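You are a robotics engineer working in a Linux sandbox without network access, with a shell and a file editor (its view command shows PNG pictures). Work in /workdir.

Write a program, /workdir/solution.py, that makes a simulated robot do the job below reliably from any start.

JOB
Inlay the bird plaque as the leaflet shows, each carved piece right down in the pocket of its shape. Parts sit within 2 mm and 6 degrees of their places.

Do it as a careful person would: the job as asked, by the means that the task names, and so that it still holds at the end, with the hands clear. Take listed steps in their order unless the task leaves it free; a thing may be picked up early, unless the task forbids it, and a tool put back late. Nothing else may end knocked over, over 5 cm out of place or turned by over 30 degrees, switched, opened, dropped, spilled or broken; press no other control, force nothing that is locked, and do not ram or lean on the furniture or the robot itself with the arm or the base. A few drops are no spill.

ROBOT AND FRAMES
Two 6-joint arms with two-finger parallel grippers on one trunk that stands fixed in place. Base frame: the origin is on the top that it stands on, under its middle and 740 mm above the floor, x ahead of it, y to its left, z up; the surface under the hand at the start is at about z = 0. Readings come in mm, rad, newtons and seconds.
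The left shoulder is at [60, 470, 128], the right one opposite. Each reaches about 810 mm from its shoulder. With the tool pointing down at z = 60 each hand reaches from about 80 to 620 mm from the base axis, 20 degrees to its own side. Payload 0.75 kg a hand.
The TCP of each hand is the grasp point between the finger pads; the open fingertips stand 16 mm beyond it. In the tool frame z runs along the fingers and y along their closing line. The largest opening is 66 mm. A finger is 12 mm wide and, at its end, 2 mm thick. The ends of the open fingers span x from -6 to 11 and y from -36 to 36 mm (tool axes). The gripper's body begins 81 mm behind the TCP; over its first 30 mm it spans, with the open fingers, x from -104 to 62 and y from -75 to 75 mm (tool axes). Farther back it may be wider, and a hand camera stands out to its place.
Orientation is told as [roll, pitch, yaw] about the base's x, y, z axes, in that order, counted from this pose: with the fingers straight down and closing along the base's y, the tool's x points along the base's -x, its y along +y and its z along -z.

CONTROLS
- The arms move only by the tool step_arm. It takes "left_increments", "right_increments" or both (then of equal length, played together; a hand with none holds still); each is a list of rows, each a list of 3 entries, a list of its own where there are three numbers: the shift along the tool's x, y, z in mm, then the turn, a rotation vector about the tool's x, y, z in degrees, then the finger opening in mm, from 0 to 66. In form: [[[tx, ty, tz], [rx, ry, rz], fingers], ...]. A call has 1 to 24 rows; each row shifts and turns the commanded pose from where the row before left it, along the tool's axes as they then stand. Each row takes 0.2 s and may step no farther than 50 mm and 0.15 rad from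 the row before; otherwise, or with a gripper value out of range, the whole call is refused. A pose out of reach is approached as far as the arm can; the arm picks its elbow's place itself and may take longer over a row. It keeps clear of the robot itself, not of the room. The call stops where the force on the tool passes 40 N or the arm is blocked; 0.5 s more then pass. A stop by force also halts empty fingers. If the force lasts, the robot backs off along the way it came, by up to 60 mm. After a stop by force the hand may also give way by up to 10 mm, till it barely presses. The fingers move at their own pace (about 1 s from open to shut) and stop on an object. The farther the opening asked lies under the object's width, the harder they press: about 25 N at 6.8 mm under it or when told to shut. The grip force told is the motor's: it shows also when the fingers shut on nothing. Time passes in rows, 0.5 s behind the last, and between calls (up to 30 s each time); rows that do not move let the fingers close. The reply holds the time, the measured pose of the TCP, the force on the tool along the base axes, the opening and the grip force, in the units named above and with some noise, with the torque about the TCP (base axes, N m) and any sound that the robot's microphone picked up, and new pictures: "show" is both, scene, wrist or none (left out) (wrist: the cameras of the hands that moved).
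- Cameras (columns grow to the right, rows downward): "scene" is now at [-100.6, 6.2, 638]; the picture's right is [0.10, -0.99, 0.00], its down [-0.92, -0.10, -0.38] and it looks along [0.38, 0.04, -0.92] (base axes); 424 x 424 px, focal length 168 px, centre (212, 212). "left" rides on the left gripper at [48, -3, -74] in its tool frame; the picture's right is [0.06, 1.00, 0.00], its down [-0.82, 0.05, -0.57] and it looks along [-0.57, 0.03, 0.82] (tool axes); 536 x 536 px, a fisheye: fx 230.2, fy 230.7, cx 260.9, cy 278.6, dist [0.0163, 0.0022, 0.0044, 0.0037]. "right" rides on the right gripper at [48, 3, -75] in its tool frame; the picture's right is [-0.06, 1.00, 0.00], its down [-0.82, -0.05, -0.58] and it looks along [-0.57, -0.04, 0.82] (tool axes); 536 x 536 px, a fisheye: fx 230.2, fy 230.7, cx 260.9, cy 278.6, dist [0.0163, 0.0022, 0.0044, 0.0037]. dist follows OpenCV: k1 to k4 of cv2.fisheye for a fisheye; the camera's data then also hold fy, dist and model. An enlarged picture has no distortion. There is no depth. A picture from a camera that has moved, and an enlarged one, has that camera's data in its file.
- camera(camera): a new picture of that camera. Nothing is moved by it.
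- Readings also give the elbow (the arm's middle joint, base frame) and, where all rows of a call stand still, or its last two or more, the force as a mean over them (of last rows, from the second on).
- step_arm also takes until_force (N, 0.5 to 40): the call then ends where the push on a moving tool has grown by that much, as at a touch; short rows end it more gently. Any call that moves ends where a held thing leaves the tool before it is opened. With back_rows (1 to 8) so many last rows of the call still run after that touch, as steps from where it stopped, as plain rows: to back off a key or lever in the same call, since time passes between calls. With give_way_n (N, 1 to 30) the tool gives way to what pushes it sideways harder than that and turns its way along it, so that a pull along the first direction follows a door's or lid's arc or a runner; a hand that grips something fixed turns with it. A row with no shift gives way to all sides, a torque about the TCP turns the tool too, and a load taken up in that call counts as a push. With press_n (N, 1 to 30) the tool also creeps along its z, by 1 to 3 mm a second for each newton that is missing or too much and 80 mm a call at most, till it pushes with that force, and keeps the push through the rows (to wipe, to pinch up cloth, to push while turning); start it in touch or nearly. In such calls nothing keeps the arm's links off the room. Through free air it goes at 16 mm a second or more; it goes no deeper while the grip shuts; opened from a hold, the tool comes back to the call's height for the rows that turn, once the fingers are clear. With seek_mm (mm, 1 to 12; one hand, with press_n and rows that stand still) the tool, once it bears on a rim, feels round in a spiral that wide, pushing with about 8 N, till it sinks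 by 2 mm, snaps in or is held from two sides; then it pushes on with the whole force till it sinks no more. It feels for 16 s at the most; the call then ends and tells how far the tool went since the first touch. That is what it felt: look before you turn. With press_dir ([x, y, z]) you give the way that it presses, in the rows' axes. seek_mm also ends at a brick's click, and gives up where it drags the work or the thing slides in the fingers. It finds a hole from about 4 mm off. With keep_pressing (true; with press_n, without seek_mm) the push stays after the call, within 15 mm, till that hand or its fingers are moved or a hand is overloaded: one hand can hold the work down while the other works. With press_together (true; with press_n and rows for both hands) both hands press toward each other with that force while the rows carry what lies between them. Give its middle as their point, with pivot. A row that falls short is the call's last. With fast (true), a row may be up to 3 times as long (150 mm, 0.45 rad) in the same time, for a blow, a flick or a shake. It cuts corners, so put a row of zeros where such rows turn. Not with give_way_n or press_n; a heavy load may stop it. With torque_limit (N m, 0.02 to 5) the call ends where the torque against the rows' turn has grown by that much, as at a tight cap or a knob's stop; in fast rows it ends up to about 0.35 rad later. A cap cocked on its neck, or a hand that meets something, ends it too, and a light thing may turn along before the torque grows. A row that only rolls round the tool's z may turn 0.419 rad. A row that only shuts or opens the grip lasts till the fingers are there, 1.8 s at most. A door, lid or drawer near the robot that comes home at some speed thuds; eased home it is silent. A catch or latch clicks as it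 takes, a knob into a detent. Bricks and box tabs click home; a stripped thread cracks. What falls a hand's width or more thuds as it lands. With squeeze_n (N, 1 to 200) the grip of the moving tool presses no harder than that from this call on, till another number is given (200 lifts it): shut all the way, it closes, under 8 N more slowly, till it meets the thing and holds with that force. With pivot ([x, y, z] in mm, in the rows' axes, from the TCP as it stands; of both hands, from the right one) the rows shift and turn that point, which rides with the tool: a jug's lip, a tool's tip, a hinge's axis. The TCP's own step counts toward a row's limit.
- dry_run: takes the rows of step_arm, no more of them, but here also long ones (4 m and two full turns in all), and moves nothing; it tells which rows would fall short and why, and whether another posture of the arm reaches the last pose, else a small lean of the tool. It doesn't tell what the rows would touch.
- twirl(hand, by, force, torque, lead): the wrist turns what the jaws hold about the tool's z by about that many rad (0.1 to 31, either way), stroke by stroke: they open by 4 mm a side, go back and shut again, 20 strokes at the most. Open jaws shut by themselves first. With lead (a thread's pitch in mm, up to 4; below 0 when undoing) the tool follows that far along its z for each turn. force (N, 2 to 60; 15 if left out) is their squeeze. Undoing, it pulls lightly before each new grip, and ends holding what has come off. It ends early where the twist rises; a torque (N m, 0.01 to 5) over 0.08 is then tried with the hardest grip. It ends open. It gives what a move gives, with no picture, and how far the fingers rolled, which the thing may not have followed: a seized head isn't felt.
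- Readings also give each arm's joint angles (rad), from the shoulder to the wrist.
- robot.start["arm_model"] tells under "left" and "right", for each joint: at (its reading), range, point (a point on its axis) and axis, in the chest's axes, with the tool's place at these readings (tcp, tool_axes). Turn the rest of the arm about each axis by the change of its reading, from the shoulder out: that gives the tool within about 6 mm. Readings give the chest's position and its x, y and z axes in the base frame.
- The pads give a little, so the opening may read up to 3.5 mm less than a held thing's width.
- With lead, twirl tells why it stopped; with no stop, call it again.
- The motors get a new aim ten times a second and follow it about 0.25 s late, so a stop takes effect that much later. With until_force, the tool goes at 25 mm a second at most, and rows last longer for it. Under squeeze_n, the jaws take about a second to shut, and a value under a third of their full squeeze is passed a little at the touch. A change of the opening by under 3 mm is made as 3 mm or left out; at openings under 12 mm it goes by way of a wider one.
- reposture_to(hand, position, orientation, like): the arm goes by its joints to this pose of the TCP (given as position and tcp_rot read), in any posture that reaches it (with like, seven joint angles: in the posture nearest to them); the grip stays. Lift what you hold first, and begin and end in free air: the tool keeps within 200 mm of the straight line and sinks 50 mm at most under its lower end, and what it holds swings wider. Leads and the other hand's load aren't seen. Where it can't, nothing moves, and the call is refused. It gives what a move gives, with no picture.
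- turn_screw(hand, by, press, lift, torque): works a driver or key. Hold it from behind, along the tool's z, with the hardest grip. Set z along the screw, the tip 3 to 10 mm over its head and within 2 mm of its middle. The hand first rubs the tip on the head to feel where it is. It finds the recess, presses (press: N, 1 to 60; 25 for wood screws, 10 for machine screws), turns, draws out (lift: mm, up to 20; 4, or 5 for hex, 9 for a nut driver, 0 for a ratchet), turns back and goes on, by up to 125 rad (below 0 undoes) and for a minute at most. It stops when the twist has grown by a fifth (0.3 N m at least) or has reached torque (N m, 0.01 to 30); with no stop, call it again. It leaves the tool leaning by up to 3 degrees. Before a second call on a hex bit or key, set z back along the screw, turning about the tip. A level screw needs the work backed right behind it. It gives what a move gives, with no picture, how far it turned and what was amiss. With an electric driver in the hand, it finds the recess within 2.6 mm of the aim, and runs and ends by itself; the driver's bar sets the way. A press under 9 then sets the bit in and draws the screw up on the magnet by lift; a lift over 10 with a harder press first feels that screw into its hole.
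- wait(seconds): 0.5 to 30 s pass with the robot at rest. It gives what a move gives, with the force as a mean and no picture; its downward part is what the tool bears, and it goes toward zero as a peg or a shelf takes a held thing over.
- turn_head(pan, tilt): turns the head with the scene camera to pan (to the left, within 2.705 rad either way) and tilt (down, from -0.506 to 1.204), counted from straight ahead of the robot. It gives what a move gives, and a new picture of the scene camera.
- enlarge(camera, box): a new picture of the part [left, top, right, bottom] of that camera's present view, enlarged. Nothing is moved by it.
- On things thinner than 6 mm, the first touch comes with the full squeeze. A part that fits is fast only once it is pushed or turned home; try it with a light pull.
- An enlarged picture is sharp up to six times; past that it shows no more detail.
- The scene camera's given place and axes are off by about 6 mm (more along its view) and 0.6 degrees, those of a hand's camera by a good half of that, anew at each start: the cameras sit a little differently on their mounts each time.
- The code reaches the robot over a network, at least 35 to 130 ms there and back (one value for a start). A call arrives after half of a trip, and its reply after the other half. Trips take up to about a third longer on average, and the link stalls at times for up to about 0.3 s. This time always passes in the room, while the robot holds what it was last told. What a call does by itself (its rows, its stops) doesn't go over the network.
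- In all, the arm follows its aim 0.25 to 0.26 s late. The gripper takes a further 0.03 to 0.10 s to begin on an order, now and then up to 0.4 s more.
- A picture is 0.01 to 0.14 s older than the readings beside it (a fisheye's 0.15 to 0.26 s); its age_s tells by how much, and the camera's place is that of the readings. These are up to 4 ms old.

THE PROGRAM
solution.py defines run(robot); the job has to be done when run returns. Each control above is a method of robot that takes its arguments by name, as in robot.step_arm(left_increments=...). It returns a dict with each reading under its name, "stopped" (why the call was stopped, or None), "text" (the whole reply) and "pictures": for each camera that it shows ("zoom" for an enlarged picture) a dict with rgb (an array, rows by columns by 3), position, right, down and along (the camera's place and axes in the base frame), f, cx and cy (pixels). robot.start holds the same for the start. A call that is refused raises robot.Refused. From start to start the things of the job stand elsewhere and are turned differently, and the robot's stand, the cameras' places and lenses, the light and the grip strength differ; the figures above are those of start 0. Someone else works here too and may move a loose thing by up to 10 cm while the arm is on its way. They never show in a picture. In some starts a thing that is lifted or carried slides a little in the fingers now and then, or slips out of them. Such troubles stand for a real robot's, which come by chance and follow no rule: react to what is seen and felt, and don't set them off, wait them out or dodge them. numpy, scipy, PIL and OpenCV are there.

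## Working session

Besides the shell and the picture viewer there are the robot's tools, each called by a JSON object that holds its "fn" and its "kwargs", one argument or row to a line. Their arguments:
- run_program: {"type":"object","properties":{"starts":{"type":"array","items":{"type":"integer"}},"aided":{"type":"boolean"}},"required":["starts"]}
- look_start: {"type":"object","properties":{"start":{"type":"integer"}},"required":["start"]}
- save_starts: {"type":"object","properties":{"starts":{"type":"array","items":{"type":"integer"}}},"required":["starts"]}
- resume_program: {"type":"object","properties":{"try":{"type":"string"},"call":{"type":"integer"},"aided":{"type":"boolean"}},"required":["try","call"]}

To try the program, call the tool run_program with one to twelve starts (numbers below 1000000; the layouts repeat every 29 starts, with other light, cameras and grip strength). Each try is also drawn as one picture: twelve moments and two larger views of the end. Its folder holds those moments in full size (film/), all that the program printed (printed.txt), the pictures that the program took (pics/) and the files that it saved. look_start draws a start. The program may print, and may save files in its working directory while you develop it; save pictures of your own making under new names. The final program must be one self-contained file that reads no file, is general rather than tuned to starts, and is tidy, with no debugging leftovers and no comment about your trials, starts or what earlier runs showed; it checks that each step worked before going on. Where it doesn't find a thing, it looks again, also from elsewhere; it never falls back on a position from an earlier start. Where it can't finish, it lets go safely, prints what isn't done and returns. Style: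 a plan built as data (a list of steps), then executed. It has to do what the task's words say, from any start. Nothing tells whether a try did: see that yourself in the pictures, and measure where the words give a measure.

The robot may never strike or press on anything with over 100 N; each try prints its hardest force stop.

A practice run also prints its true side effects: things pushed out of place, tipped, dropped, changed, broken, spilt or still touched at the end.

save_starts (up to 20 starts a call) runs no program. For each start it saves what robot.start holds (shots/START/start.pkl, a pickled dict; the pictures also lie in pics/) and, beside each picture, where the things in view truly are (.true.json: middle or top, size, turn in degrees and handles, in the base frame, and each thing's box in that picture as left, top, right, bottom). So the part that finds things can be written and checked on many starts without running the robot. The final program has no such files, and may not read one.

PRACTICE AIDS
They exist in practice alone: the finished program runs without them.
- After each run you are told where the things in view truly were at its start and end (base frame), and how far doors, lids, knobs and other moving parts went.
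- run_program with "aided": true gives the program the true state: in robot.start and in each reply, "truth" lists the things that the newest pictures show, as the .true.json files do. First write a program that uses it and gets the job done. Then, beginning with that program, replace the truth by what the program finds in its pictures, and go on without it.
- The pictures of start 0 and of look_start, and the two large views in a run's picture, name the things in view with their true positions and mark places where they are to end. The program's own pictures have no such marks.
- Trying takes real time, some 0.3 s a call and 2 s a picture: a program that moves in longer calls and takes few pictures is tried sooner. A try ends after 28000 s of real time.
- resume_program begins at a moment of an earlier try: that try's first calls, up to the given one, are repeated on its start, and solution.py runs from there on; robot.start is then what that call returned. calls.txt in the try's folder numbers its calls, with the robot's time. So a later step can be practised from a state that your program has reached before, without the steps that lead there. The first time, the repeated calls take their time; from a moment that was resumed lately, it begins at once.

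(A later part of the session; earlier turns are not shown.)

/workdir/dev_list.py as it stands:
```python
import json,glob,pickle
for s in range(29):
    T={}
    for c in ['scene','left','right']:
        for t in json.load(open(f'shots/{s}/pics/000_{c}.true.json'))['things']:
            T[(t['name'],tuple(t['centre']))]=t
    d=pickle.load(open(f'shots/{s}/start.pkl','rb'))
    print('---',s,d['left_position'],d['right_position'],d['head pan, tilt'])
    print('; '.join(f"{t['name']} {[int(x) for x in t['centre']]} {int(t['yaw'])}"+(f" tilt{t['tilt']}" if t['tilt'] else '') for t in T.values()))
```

View /workdir/pics/m_scene.png

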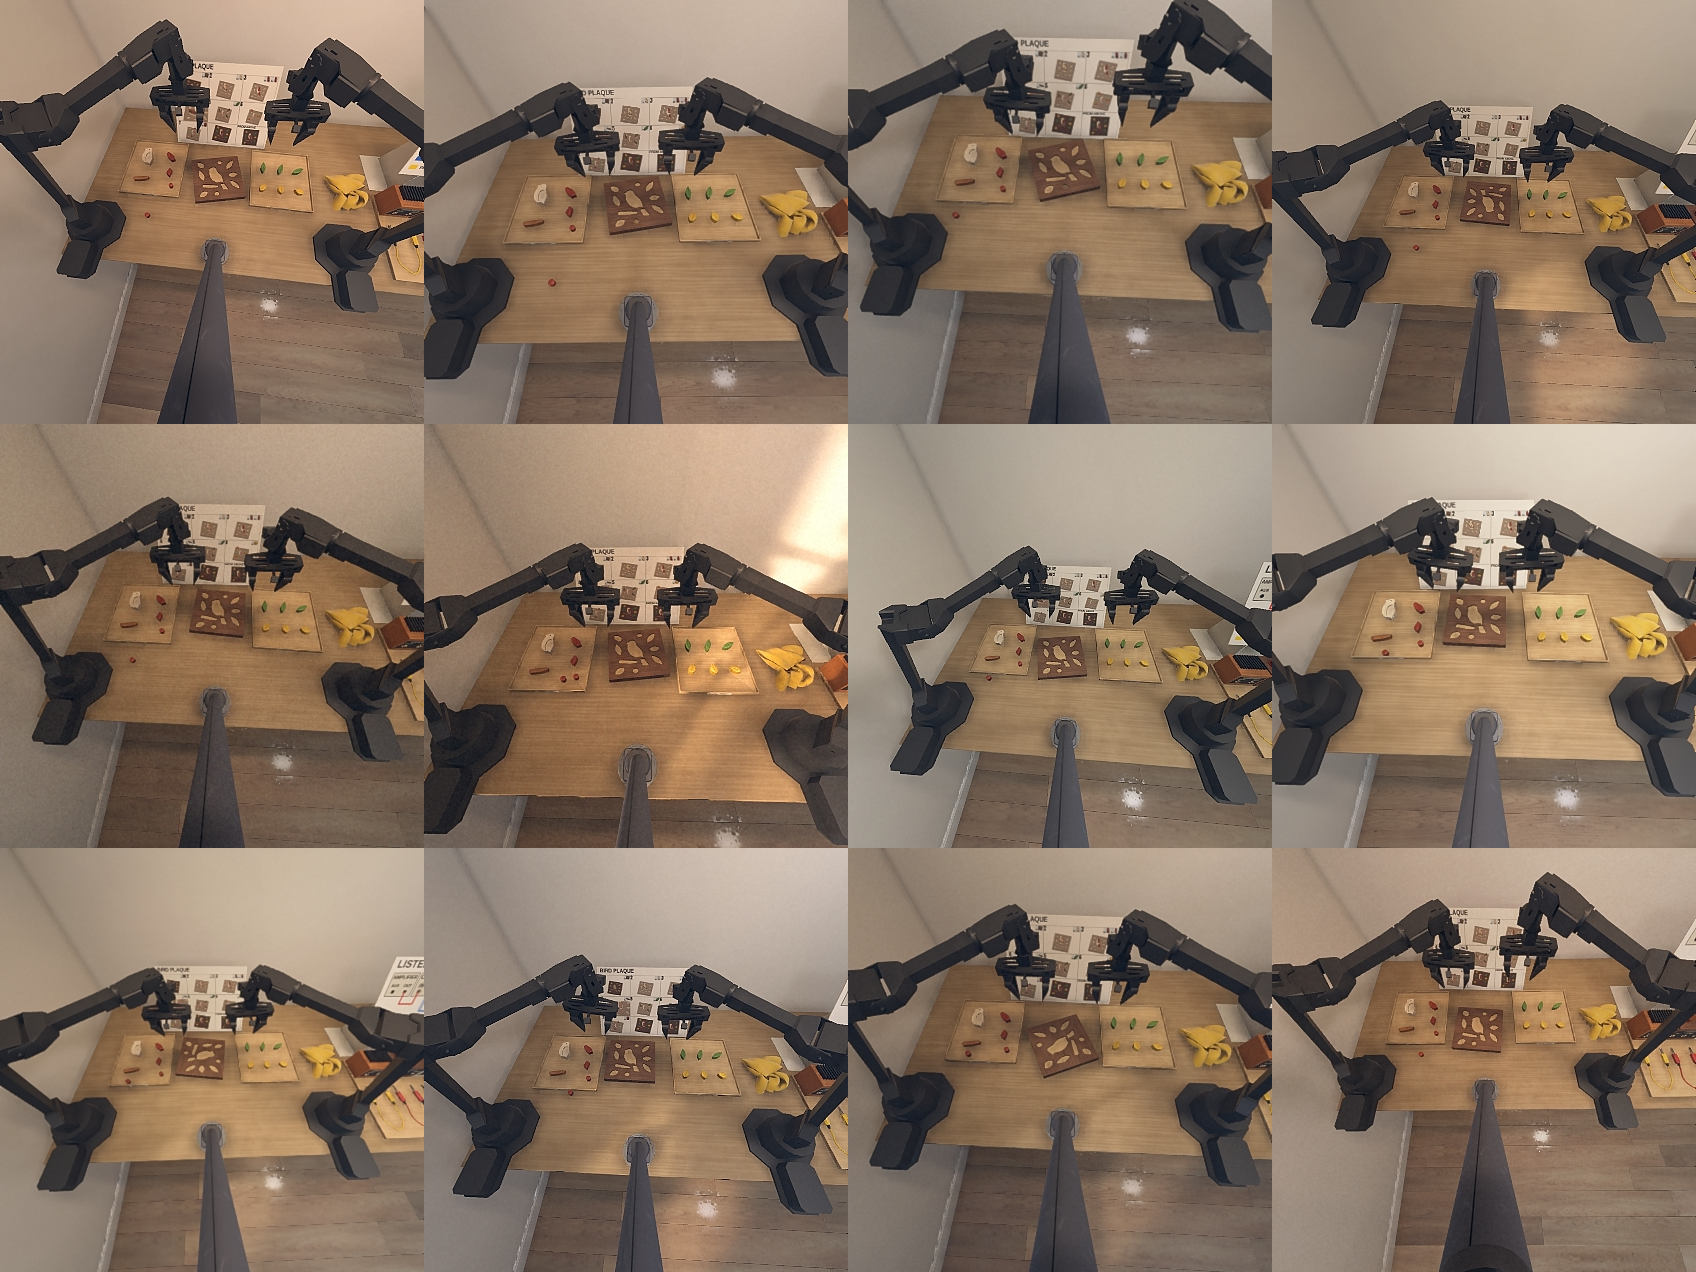

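View /workdir/pics/m_left.png

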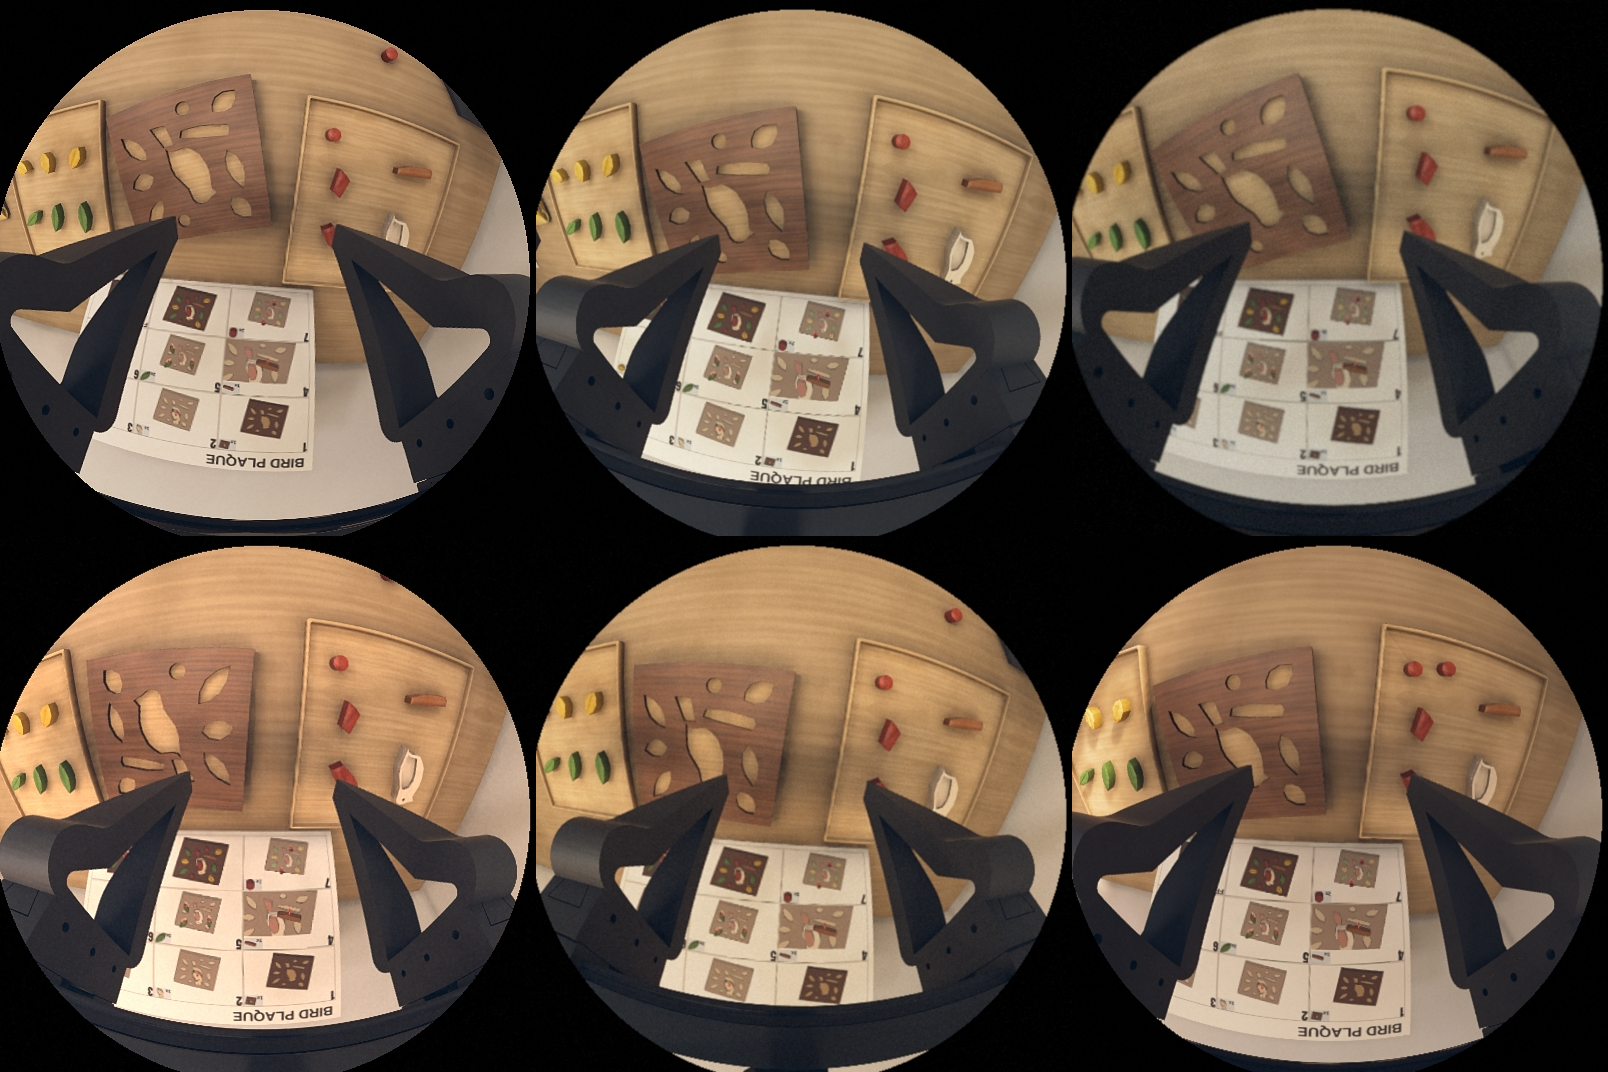

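```bash
mkdir -p /workdir/dev; cd /workdir; mv dev_list.py dev/; cat > dev/explib.py <<'E'
import numpy as np, cv2, pickle, time, os
from scipy.spatial.transform import Rotation as Rot
R0=np.diag([-1.,1.,-1.])
def rpy2R(r): return Rot.from_euler('xyz',r).as_matrix()@R0
LOG=[]
class Arm:
    def __init__(s,robot,side):
        s.r=robot; s.side=side; s.last=robot.start
        s.p=np.array(robot.start[side+'_position'],float); s.R=rpy2R(robot.start[side+'_tcp_rot']); s.g=66.
    def rows(s,p,R,g,step=40,ang=0.13,n=None):
        d=np.asarray(p,float)-s.p; rv=Rot.from_matrix(s.R.T@R).as_rotvec()
        n=n or max(1,int(np.ceil(max(np.linalg.norm(d)/step,np.linalg.norm(rv)/ang))))
        rows=[]; Rc=s.R.copy()
        for i in range(n):
            rows.append([list(map(float,Rc.T@d/n)),list(map(float,np.degrees(rv/n))),float(g)])
            Rc=Rc@Rot.from_rotvec(rv/n).as_matrix()
        return rows
    def go(s,p,R=None,g=None,step=40,n=None,**kw):
        R=s.R if R is None else R; g=s.g if g is None else g
        rows=s.rows(p,R,g,step,n=n)
        for i in range(0,len(rows),24):
            s.last=s.r.step_arm(**{s.side+'_increments':rows[i:i+24]},**kw)
        s.p=np.array(p,float); s.R=R; s.g=g
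        o=s.last
        print(s.side,'t',o['clock'],'cmd',np.round(s.p,1),np.round(Rot.from_matrix(s.R@R0).as_euler('xyz'),3),'got',o[s.side+'_position'],o[s.side+'_tcp_rot'],'F',o[s.side+'_contact_force'],'w',o[s.side+'_gripper_width'],o['stopped'])
        return o
def keep(tag,o):
    LOG.append((tag,o)); return o
def dump():
    pickle.dump(LOG,open('log.pkl','wb'))
E
cat > dev/e1.py <<'E'
def run(robot):
    print(os.getcwd())
    L=Arm(robot,'left'); Rr=Arm(robot,'right')
    Rr.go([300,-330,230],rpy2R([0,0,0]))
    o=L.go([330,60,230],rpy2R([0,-0.5,0]),show='wrist'); keep('a',o); print(o['text'])
    o=robot.enlarge(camera='left',box=[130,190,390,450]); keep('z',o); print(o['text']); print({k:(v if k!='rgb' else v.shape) for k,v in o['pictures']['zoom'].items()})
    L.go([300,330,230],rpy2R([0,0,0]))
    o=robot.turn_head(pan=0.03,tilt=0.65); keep('h',o)
    o=robot.enlarge(camera='scene',box=[152,152,272,272]); keep('z',o); print({k:(v if k!='rgb' else v.shape) for k,v in o['pictures']['zoom'].items()})
    o=L.go([300,22,130],rpy2R([0,0.55,0]),show='wrist'); keep('b',o)
    o=robot.enlarge(camera='left',box=[130,130,390,390]); keep('z',o)
    o=L.go([260,22,130],rpy2R([0,0.,0]),show='wrist'); keep('b',o)
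    o=robot.enlarge(camera='left',box=[130,100,390,360]); keep('z',o)
    o=L.go([300,300,130],rpy2R([0,0.,0]),show='wrist'); keep('b',o)
    o=robot.enlarge(camera='left',box=[130,100,390,360]); keep('z',o)
    o=Rr.go([300,-250,130],rpy2R([0,0.,0]),show='wrist'); keep('b',o)
    o=robot.enlarge(camera='right',box=[130,100,390,360]); keep('z',o)
    dump()
E
cat dev/explib.py dev/e1.py > solution.py
```

```text
(no output)
```

{"fn": "run_program", "kwargs": {
  "starts": [0],
  "aided": true
}}

```text
start 0: the program ran to its end; ended at 14 s after 14 calls; force stops 0; side effects: none; picture: runs/004_start0/film.png
truly, at the start (base frame, mm): walnut plaque middle [318.0, 22.0, 12.0], turned -77.0 degrees; bird body middle [401.0, 350.0, 16.0], turned -102.0 degrees; bird wing middle [411.0, 246.0, 15.0], turned -65.0 degrees; bird tail middle [325.0, 234.0, 16.0], turned -125.0 degrees; branch middle [281.0, 351.0, 15.0], turned -80.0 degrees; long leaf middle [396.0, -176.0, 15.0], turned -91.0 degrees; long leaf middle [395.0, -252.0, 15.0], turned -106.0 degrees; long leaf middle [393.0, -328.0, 15.0], turned -151.0 degrees; short leaf middle [291.0, -174.0, 15.0], turned -121.0 degrees; short leaf middle [291.0, -250.0, 15.0], turned -81.0 degrees; short leaf middle [289.0, -325.0, 15.0], turned -26.0 degrees; berry middle [119.0, 283.0, 9.0], turned -159.0 degrees; berry middle [260.0, 215.0, 15.0], turned -90.0 degrees; leaf tray middle [350.0, -252.0, 8.0], turned -91.0 degrees; bird tray middle [355.0, 305.0, 8.0], turned -90.0 degrees; leaflet middle [612.0, 25.0, 133.0], turned -90.0 degrees
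truly, at the end (base frame, mm): walnut plaque middle [318.0, 22.0, 12.0], turned -77.0 degrees; bird body middle [401.0, 350.0, 16.0], turned -102.0 degrees; bird wing middle [411.0, 246.0, 15.0], turned -65.0 degrees; bird tail middle [325.0, 234.0, 16.0], turned -125.0 degrees; branch middle [281.0, 351.0, 15.0], turned -80.0 degrees; long leaf middle [396.0, -176.0, 15.0], turned -91.0 degrees; long leaf middle [395.0, -252.0, 15.0], turned -106.0 degrees; long leaf middle [393.0, -328.0, 15.0], turned -151.0 degrees; short leaf middle [291.0, -174.0, 15.0], turned -121.0 degrees; short leaf middle [291.0, -250.0, 15.0], turned -81.0 degrees; short leaf middle [289.0, -325.0, 15.0], turned -26.0 degrees; berry middle [119.0, 283.0, 9.0], turned -159.0 degrees; berry middle [260.0, 215.0, 15.0], turned -90.0 degrees; leaf tray middle [350.0, -252.0, 8.0], turned -91.0 degrees; bird tray middle [355.0, 305.0, 8.0], turned -90.0 degrees; duster middle [321.0, -521.0, 19.0], its own corners [[269.0, -541.0, 7.0], [227.0, -470.0, 1.0], [317.0, -547.0, 44.0], [369.0, -599.0, 1.0]], 21% lying open
/workdir/runs/004_start0
right t 1.6 cmd [ 300. -330.  230.] [0. 0. 0.] got [299.7, -327.2, 230.2] [0.0, 0.005, 0.002] F [1.1, 0.6, 0.7] w 66.0 None
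left t 2.9 cmd [330.  60. 230.] [ 0.  -0.5  0. ] got [329.0, 59.7, 233.2] [-0.004, -0.492, 0.0] F [0.9, -1.4, 1.5] w 66.0 None
clock: 2.9
left_position: [329.0, 59.7, 233.2]
left_tcp_rot: [-0.004, -0.492, 0.0]
left_contact_force: [0.9, -1.4, 1.5]
left_torque: [0.03, 0.05, 0.01]
left_gripper_width: 66.0
left_grip_force: 0.0
left_joint angles: [1.168, 0.298, 0.0, 1.232, -0.454, 1.417, 1.192]
left_elbow: [116.9, 336.1, 396.9]
right_position: [298.9, -327.5, 229.6]
right_tcp_rot: [0.0, 0.005, 0.004]
right_contact_force: [1.3, 0.9, 1.4]
right_torque: [-0.01, 0.02, -0.05]
right_gripper_width: 66.0
right_grip_force: 0.1
right_joint angles: [0.534, -0.265, 0.0, 1.848, 0.003, 1.564, 0.531]
right_elbow: [42.2, -481.0, 432.9]
left joints allow a turn about the tool's z of: [4.189, -1.745]
chest position: [0.0, 0.0, 127.9]
chest axes: [[1.0, 0.0, 0.0], [0.0, 1.0, 0.0], [0.0, 0.0, 1.0]]
head pan, tilt: [0.103, 1.178]
1.48 times; it has an f, cx and cy of its own
{'position': array([250.7,  57.7, 275.8]), 'right': array([-0.05  ,  0.9983, -0.0309]), 'down': array([0.4452, 0.0499, 0.894 ]), 'along': array([ 0.894 ,  0.031 , -0.4469]), 'f': 340.5, 'cx': 270.1, 'cy': 168.3, 'age_s': 0.242, 'rgb': (536, 536, 3)}
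left t 4.9 cmd [300. 330. 230.] [0. 0. 0.] got [303.1, 328.3, 229.5] [-0.009, -0.002, 0.005] F [2.4, -0.6, 1.3] w 66.0 None
{'position': array([-68.6,   2.7, 679.1]), 'right': array([ 0.029 , -0.9996,  0.    ]), 'down': array([-0.6036, -0.0175, -0.7971]), 'along': array([ 0.7968,  0.0231, -0.6039]), 'f': 594.3, 'cx': 212.0, 'cy': 212.0, 'age_s': 0.046, 'rgb': (424, 424, 3)}
left t 8.7 cmd [300.  22. 130.] [0.   0.55 0.  ] got [299.2, 24.4, 129.6] [0.007, 0.546, 0.002] F [-3.8, 5.4, -1.9] w 66.0 None
left t 10.3 cmd [260.  22. 130.] [0. 0. 0.] got [260.4, 19.7, 122.9] [0.016, 0.009, -0.003] F [1.4, -4.5, 0.1] w 66.0 None
left t 12.5 cmd [300. 300. 130.] [0. 0. 0.] got [300.1, 297.8, 129.9] [-0.004, 0.001, 0.0] F [2.0, -1.2, 0.2] w 66.0 None
right t 13.9 cmd [ 300. -250.  130.] [0. 0. 0.] got [303.4, -250.8, 135.7] [0.009, -0.007, -0.001] F [0.9, 0.3, 0.2] w 66.0 None
```

```bash
cd /workdir/runs/004_start0; ls . pics film; cat calls.txt
```

```text
.:
calls.txt
film
film.png
log.pkl
pics
printed.txt
solution.py

film:
00_0s.png
01_0s.png
02_6s.png
03_6s.png
04_6s.png
05_6s.png
06_13s.png
07_13s.png
08_13s.png
09_13s.png
10_14s.png
11_14s.png

pics:
000_left.json
000_left.png
000_right.json
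000_right.png
000_scene.json
000_scene.png
002_left.json
002_left.png
003_zoom.json
003_zoom.png
005_scene.json
005_scene.png
006_zoom.json
006_zoom.png
007_left.json
007_left.png
008_zoom.json
008_zoom.png
009_left.json
009_left.png
010_zoom.json
010_zoom.png
011_left.json
011_left.png
013_zoom.json
013_zoom.png
014_right.json
014_right.png
015_zoom.json
015_zoom.png
1 1.6 s step_arm
2 2.9 s step_arm
3 3.0 s enlarge
4 4.9 s step_arm
5 6.3 s turn_head
6 6.3 s enlarge
7 8.7 s step_arm
8 8.8 s enlarge
9 10.3 s step_arm
10 10.3 s enlarge
11 12.5 s step_arm
12 12.6 s enlarge
13 13.9 s step_arm
14 14.0 s enlarge
```

View /workdir/runs/004_start0/film.png

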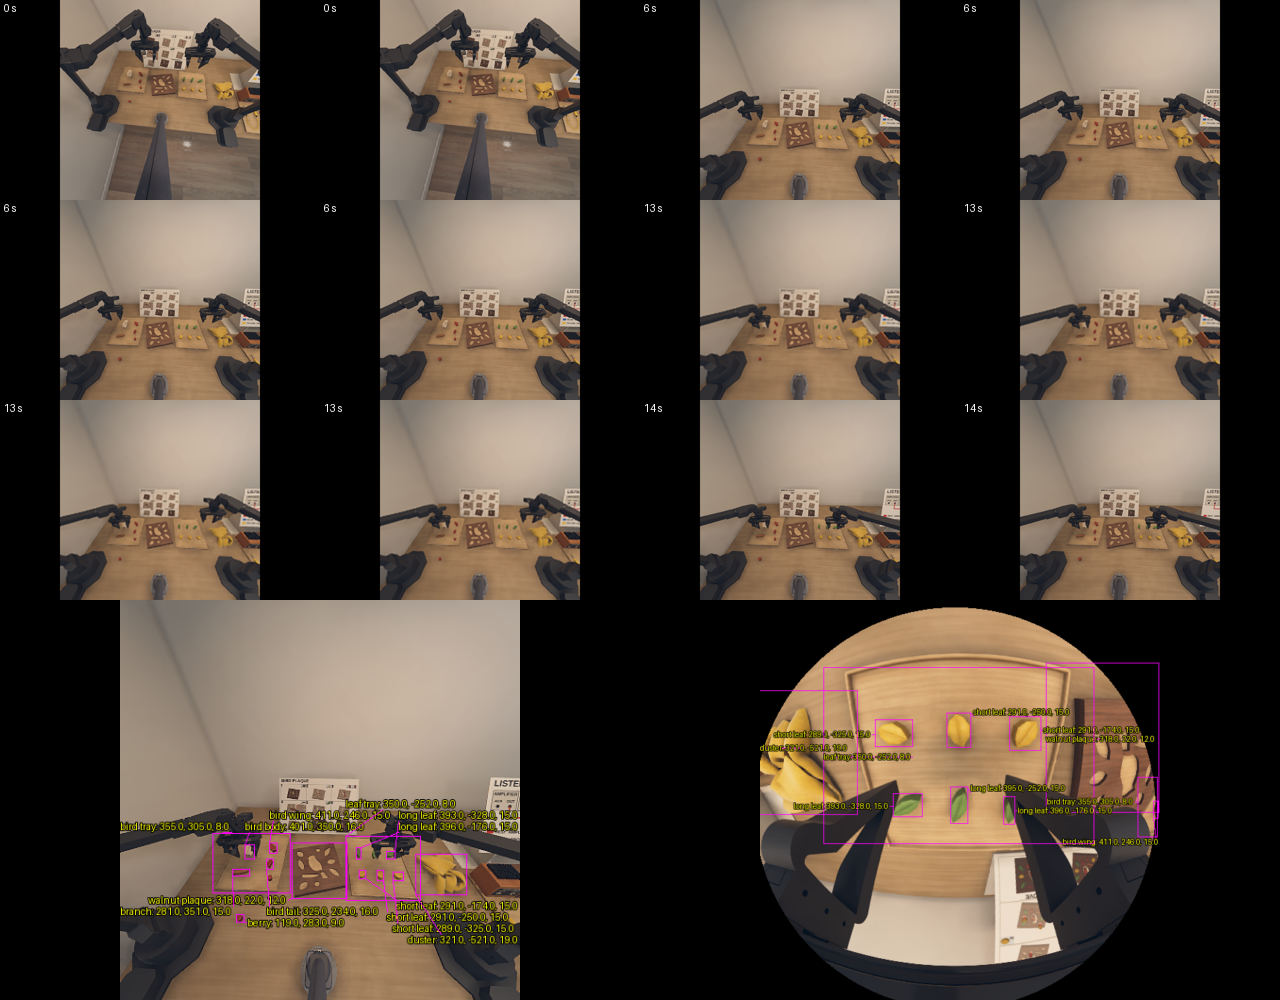

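```bash
cd /workdir; python3 -c "
import cv2,numpy as np
d='runs/004_start0/pics/'
def L(n): return cv2.resize(cv2.imread(d+n+'.png'),(536,536),interpolation=cv2.INTER_CUBIC)
a=[L(n) for n in ['003_zoom','006_zoom','007_left','008_zoom','009_left','010_zoom','011_left','013_zoom','015_zoom']]
cv2.imwrite('pics/m.png',np.vstack([np.hstack(a[i*3:i*3+3]) for i in range(3)]))
"
```

```text
(no output)
```

View /workdir/pics/m.png

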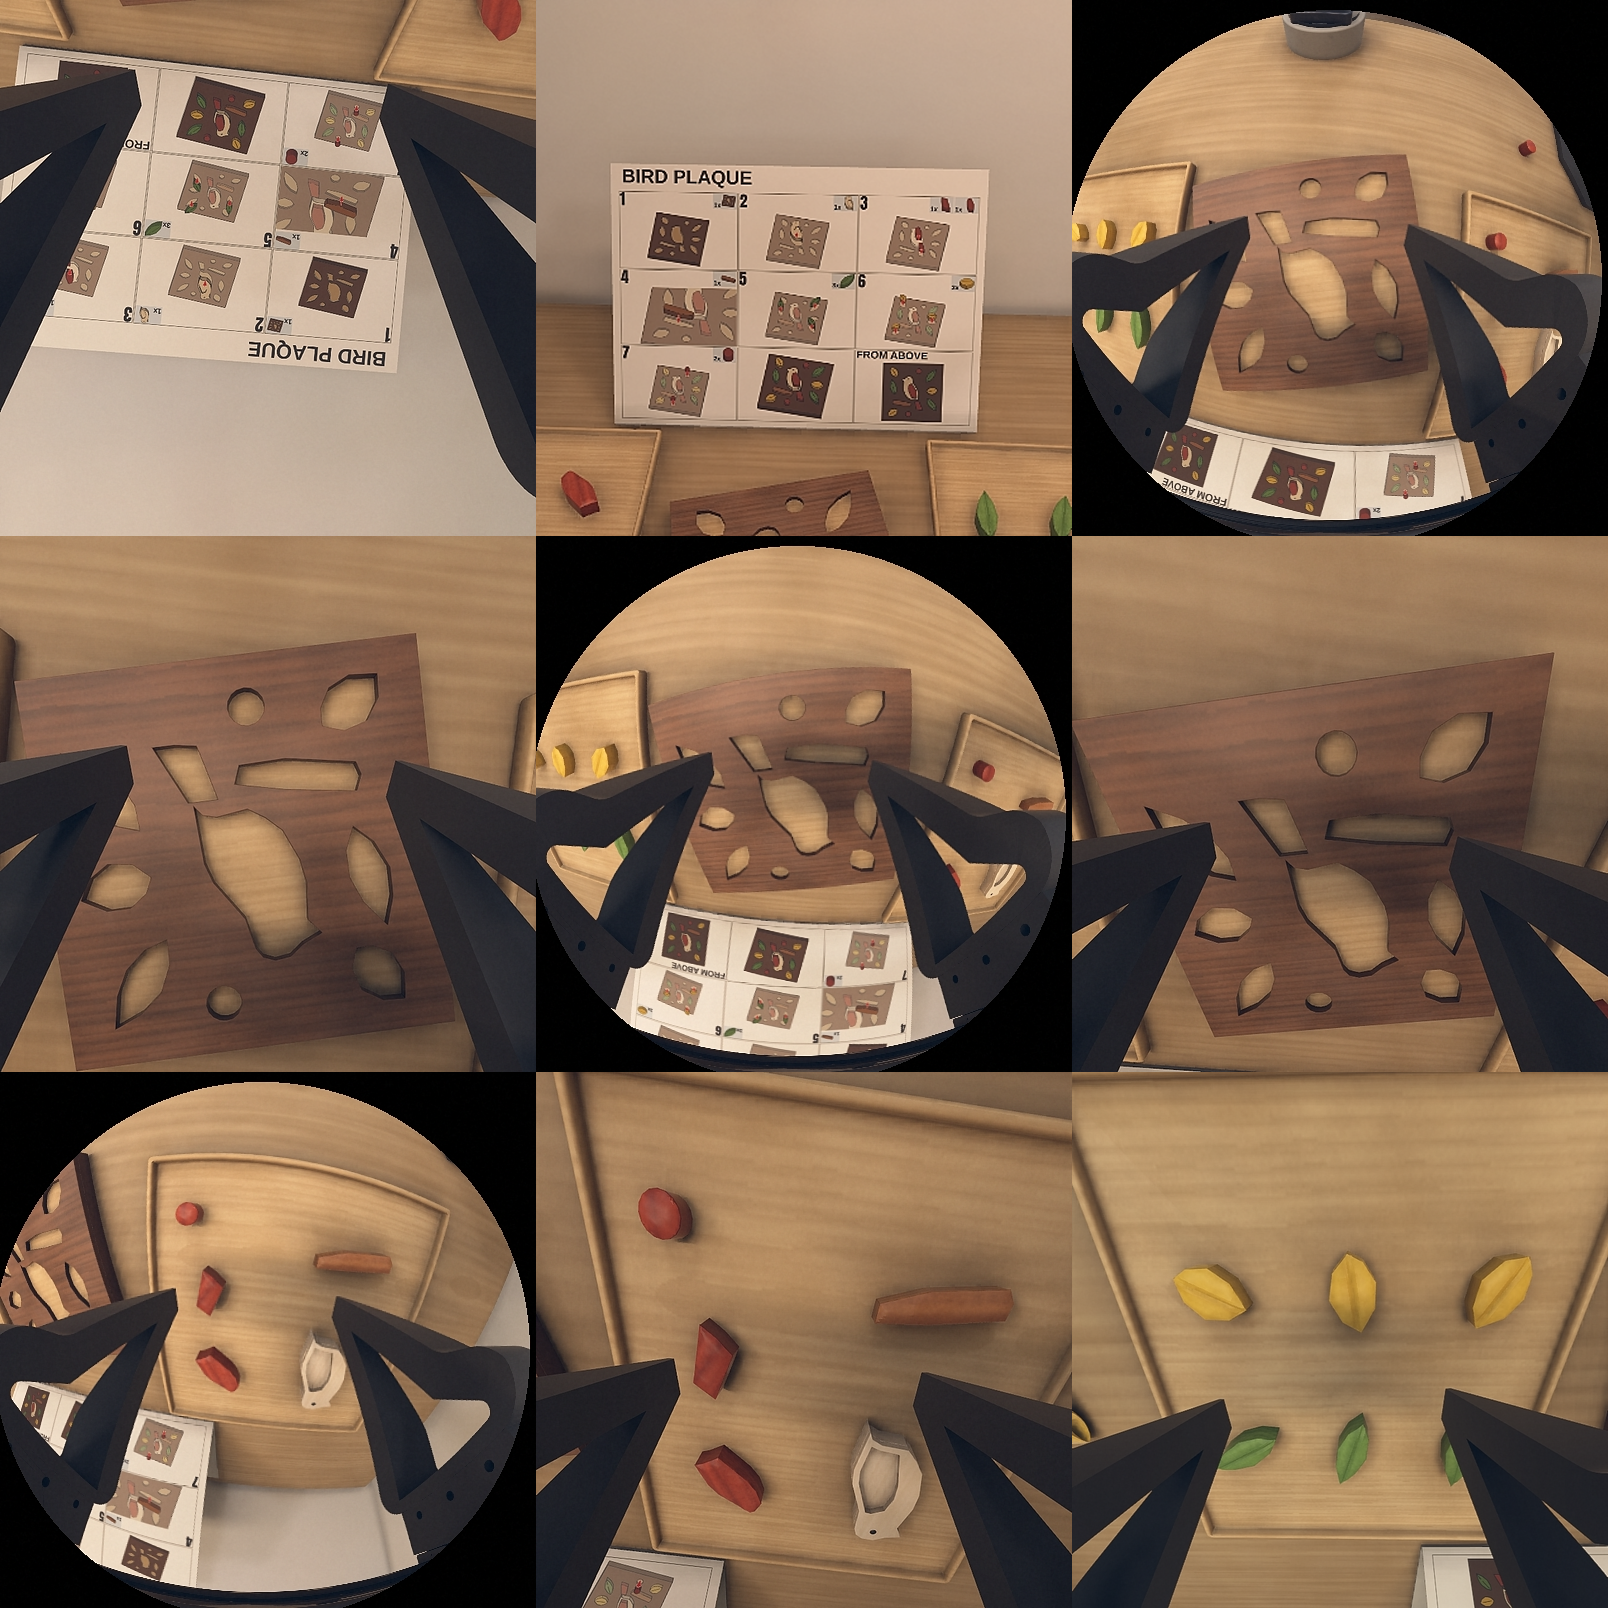

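```bash
cd /workdir; cat >> dev/explib.py <<'E'
def project(c,P):
    P=np.atleast_2d(np.asarray(P,float))-c['position']
    x,y,z=P@c['right'],P@c['down'],P@c['along']
    if 'dist' in c:
        r=np.hypot(x,y)+1e-9; th=np.arctan2(r,z); k=c['dist']
        td=th*(1+k[0]*th**2+k[1]*th**4+k[2]*th**6+k[3]*th**8)
        return np.c_[c['cx']+c['f']*td*x/r,c['cy']+c['fy']*td*y/r]
    return np.c_[c['cx']+c['f']*x/z,c['cy']+c['f']*y/z]
def zoom(robot,cam,c,P,half):
    u,v=project(c,P)[0]; n=c['rgb'].shape[0]
    u=min(max(u,half),n-half); v=min(max(v,half),n-half)
    return robot.enlarge(camera=cam,box=[int(u-half),int(v-half),int(u+half),int(v+half)])
E
cat > dev/e2.py <<'E'
def run(robot):
    L=Arm(robot,'left'); Rr=Arm(robot,'right')
    T={}
    for t in robot.start['truth']: T.setdefault(t['name'],[]).append(t)
    Rr.go([300,-330,230],rpy2R([0,0,0]))
    o=L.go([400,25,230],rpy2R([0,-0.45,0]),show='wrist'); keep('a',o)
    c=o['pictures']['left']
    for z in (215,135,55):
        for y in (160,25,-110):
            keep('leaf',zoom(robot,'left',c,[612+(z-133)*0.7,y,z],60))
    dump()
E
cat dev/explib.py dev/e2.py > solution.py
```

```text
(no output)
```

{"fn": "run_program", "kwargs": {
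  "starts": [0],
  "aided": true
}}

```text
start 0: the program ran to its end; ended at 3 s after 11 calls; force stops 0; side effects: none; picture: runs/005_start0/film.png
truly, at the start (base frame, mm): walnut plaque middle [318.0, 22.0, 12.0], turned -77.0 degrees; bird body middle [401.0, 350.0, 16.0], turned -102.0 degrees; bird wing middle [411.0, 246.0, 15.0], turned -65.0 degrees; bird tail middle [325.0, 234.0, 16.0], turned -125.0 degrees; branch middle [281.0, 351.0, 15.0], turned -80.0 degrees; long leaf middle [396.0, -176.0, 15.0], turned -91.0 degrees; long leaf middle [395.0, -252.0, 15.0], turned -106.0 degrees; long leaf middle [393.0, -328.0, 15.0], turned -151.0 degrees; short leaf middle [291.0, -174.0, 15.0], turned -121.0 degrees; short leaf middle [291.0, -250.0, 15.0], turned -81.0 degrees; short leaf middle [289.0, -325.0, 15.0], turned -26.0 degrees; berry middle [119.0, 283.0, 9.0], turned -159.0 degrees; berry middle [260.0, 215.0, 15.0], turned -90.0 degrees; leaf tray middle [350.0, -252.0, 8.0], turned -91.0 degrees; bird tray middle [355.0, 305.0, 8.0], turned -90.0 degrees; leaflet middle [612.0, 25.0, 133.0], turned -90.0 degrees
truly, at the end (base frame, mm): walnut plaque middle [318.0, 22.0, 12.0], turned -77.0 degrees; bird body middle [401.0, 350.0, 16.0], turned -102.0 degrees; bird wing middle [411.0, 246.0, 15.0], turned -65.0 degrees; bird tail middle [325.0, 234.0, 16.0], turned -125.0 degrees; branch middle [281.0, 351.0, 15.0], turned -80.0 degrees; long leaf middle [396.0, -176.0, 15.0], turned -91.0 degrees; long leaf middle [395.0, -252.0, 15.0], turned -106.0 degrees; long leaf middle [393.0, -328.0, 15.0], turned -151.0 degrees; short leaf middle [291.0, -174.0, 15.0], turned -121.0 degrees; short leaf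 middle [291.0, -250.0, 15.0], turned -81.0 degrees; short leaf middle [289.0, -325.0, 15.0], turned -26.0 degrees; berry middle [260.0, 215.0, 15.0], turned -90.0 degrees; leaf tray middle [350.0, -252.0, 8.0], turned -91.0 degrees; leaflet middle [612.0, 25.0, 133.0], turned -90.0 degrees; duster middle [321.0, -521.0, 19.0], its own corners [[269.0, -541.0, 7.0], [227.0, -470.0, 1.0], [317.0, -547.0, 44.0], [369.0, -599.0, 1.0]], 21% lying open; bird tray middle [355.0, 305.0, 8.0], turned -90.0 degrees
right t 1.5 cmd [ 300. -330.  230.] [0. 0. 0.] got [299.8, -327.5, 230.4] [0.0, 0.005, 0.002] F [1.1, 0.5, 0.7] w 66.0 None
left t 2.9 cmd [400.  25. 230.] [ 0.   -0.45  0.  ] got [397.2, 26.8, 228.9] [0.01, -0.436, -0.011] F [-2.7, 4.9, -2.3] w 66.0 None
```

```bash
cd /workdir; cat > dev/mont.py <<'E'
import cv2,numpy as np,sys
def mont(ims,cols,size=None,out='/workdir/pics/m.png',labels=None):
    size=size or ims[0].shape[1]
    ims=[cv2.resize(i,(size,int(round(size*i.shape[0]/i.shape[1]))),interpolation=cv2.INTER_AREA if i.shape[1]>size else cv2.INTER_CUBIC) for i in ims]
    if labels:
        for i,l in zip(ims,labels): cv2.putText(i,str(l),(4,16),0,0.5,(0,255,255),1,cv2.LINE_AA)
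    while len(ims)%cols: ims.append(np.zeros_like(ims[0]))
    cv2.imwrite(out,np.vstack([np.hstack(ims[i:i+cols]) for i in range(0,len(ims),cols)]))
if __name__=='__main__':
    mont([cv2.imread(f) for f in sys.argv[3:]],int(sys.argv[1]),int(sys.argv[2]),labels=[f.split('/')[-1][:-4] for f in sys.argv[3:]])
E
python3 -c "
import sys; sys.path.insert(0,'dev')
from mont import *; import glob
mont([cv2.imread(f)[::-1,::-1].copy() for f in sorted(glob.glob('runs/005_start0/pics/*zoom.png'))],3,480)"
```

```text
(no output)
```

View /workdir/pics/m.png

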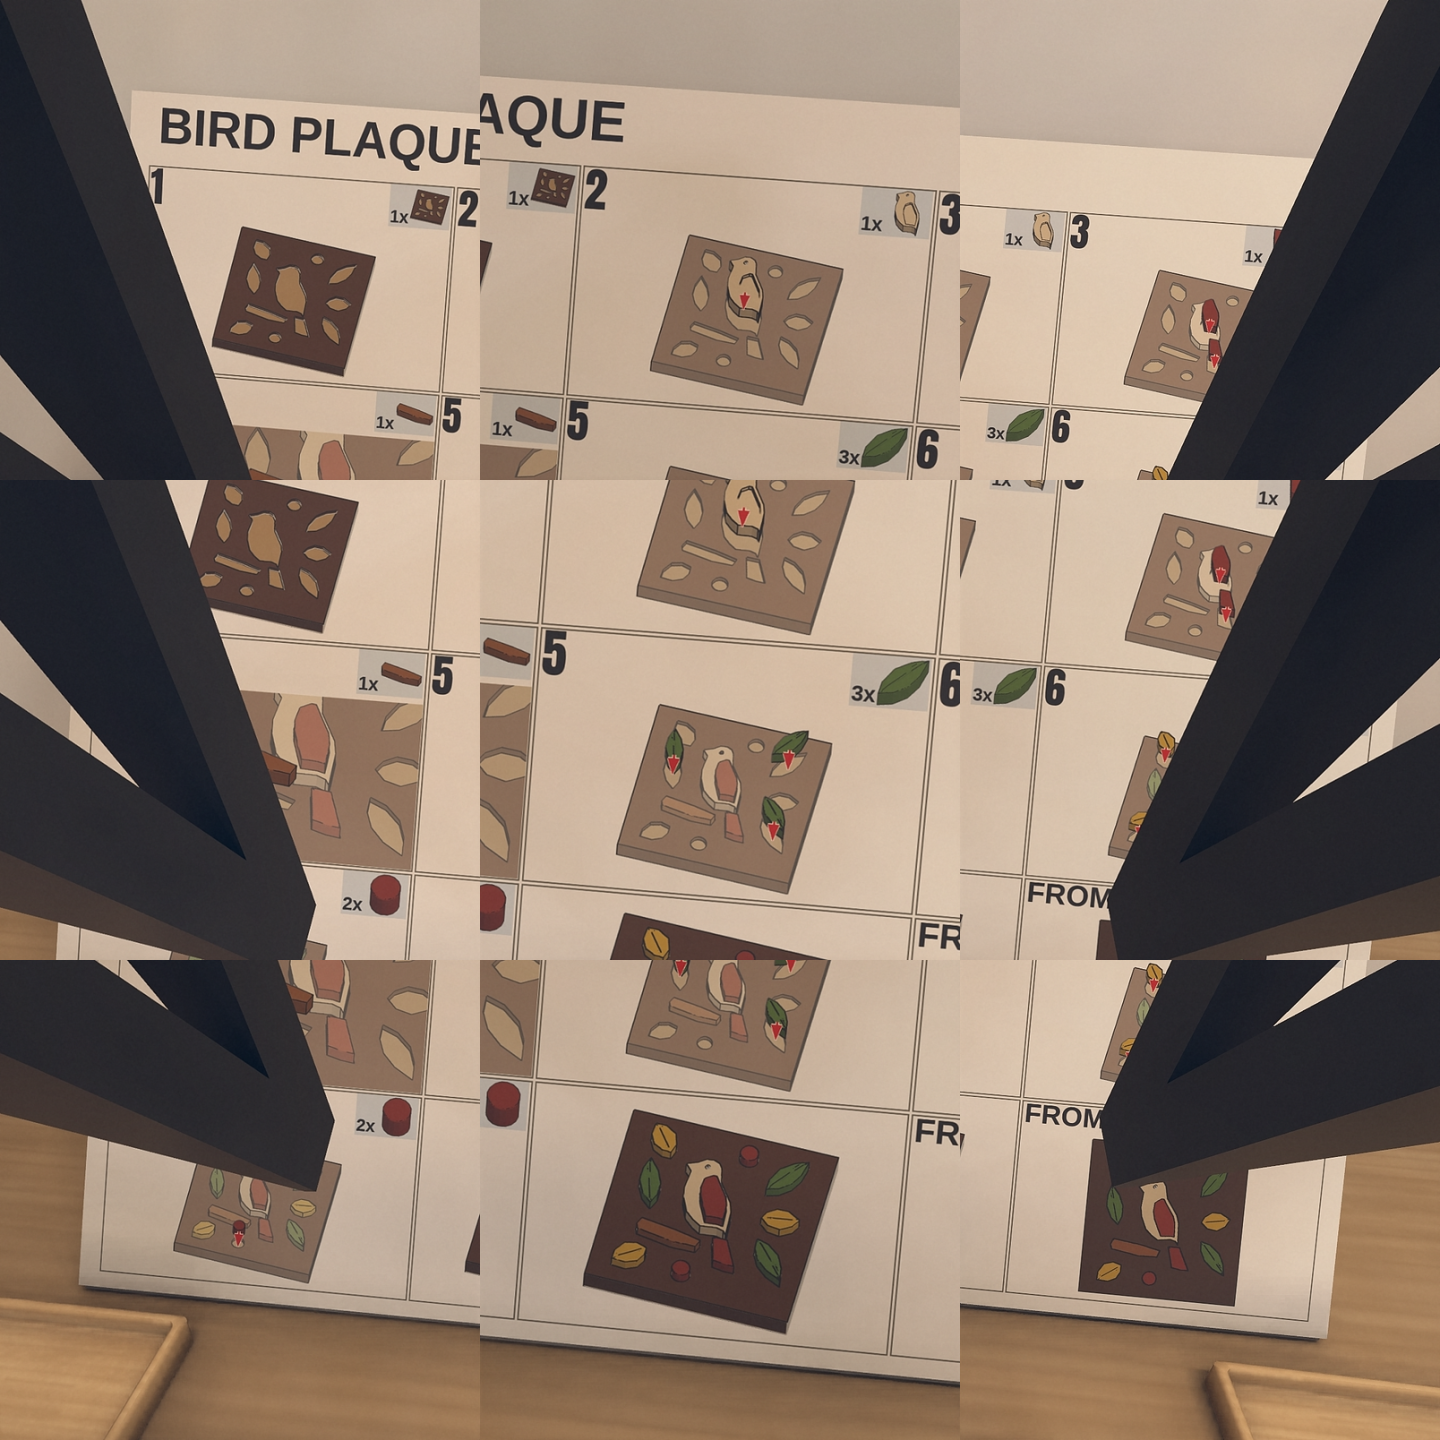

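```bash
cd /workdir; cat > dev/e3.py <<'E'
def run(robot):
    L=Arm(robot,'left'); Rr=Arm(robot,'right')
    T={}
    for t in robot.start['truth']: T.setdefault(t['name'],[]).append(t)
    Rr.go([300,-330,200],rpy2R([0,0,0]))
    pl=np.array(T['walnut plaque'][0]['centre'])+[0,0,12]
    # plaque from several places
    for k,(dx,dy,z,rpy) in enumerate([(60,0,150,[0,0,0]),(110,0,130,[0,0.2,0]),(0,-90,130,[0,0.1,-1.4]),(0,90,130,[0,0.1,1.3]),(-40,0,140,[0,0.1,0])]):
        A=L
        o=A.go([pl[0]+dx,pl[1]+dy,z],rpy2R(rpy),g=66 if k==4 else 0)
        o=A.go(A.p,n=4,show='wrist'); keep(f'plaque{k}',o); c=o['pictures']['left']
        for a in (-80,0,80):
            for b in (-80,0,80):
                keep(f'plaque{k}',zoom(robot,'left',c,pl+[a,b,0],75))
    L.go([300,300,150],rpy2R([0,0,0]),g=66)
    for name,A in [('bird body',L),('bird wing',L),('bird tail',L),('branch',L),('berry',L),('long leaf',Rr),('short leaf',Rr)]:
        t=T[name][1 if len(T[name])>1 else 0]; P=np.array(t['centre'])
        for k,(yaw,back,z,pitch) in enumerate([(0,-48,60,0),(0,30,55,0),(1.3,30,55,0),(-1.3,30,55,0),(0,60,55,-0.45),(1.2 if A is Rr else -1.2,60,55,-0.45)]):
            p=P-back*np.array([np.cos(yaw),np.sin(yaw),0]); p[2]=z
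            A.go(p,rpy2R([0,pitch,yaw]),step=25)
            o=A.go(A.p,n=2,show='wrist'); keep(f'{name}{k}',o); c=o['pictures'][A.side]
            keep(f'{name}{k}',zoom(robot,A.side,c,P,{'bird body':110,'berry':45,'branch':90,'long leaf':75,'bird wing':75}.get(name,60)))
        A.go([A.p[0],A.p[1],110],rpy2R([0,0,0]))
    dump()
E
cat dev/explib.py dev/e3.py > solution.py
```

```text
(no output)
```

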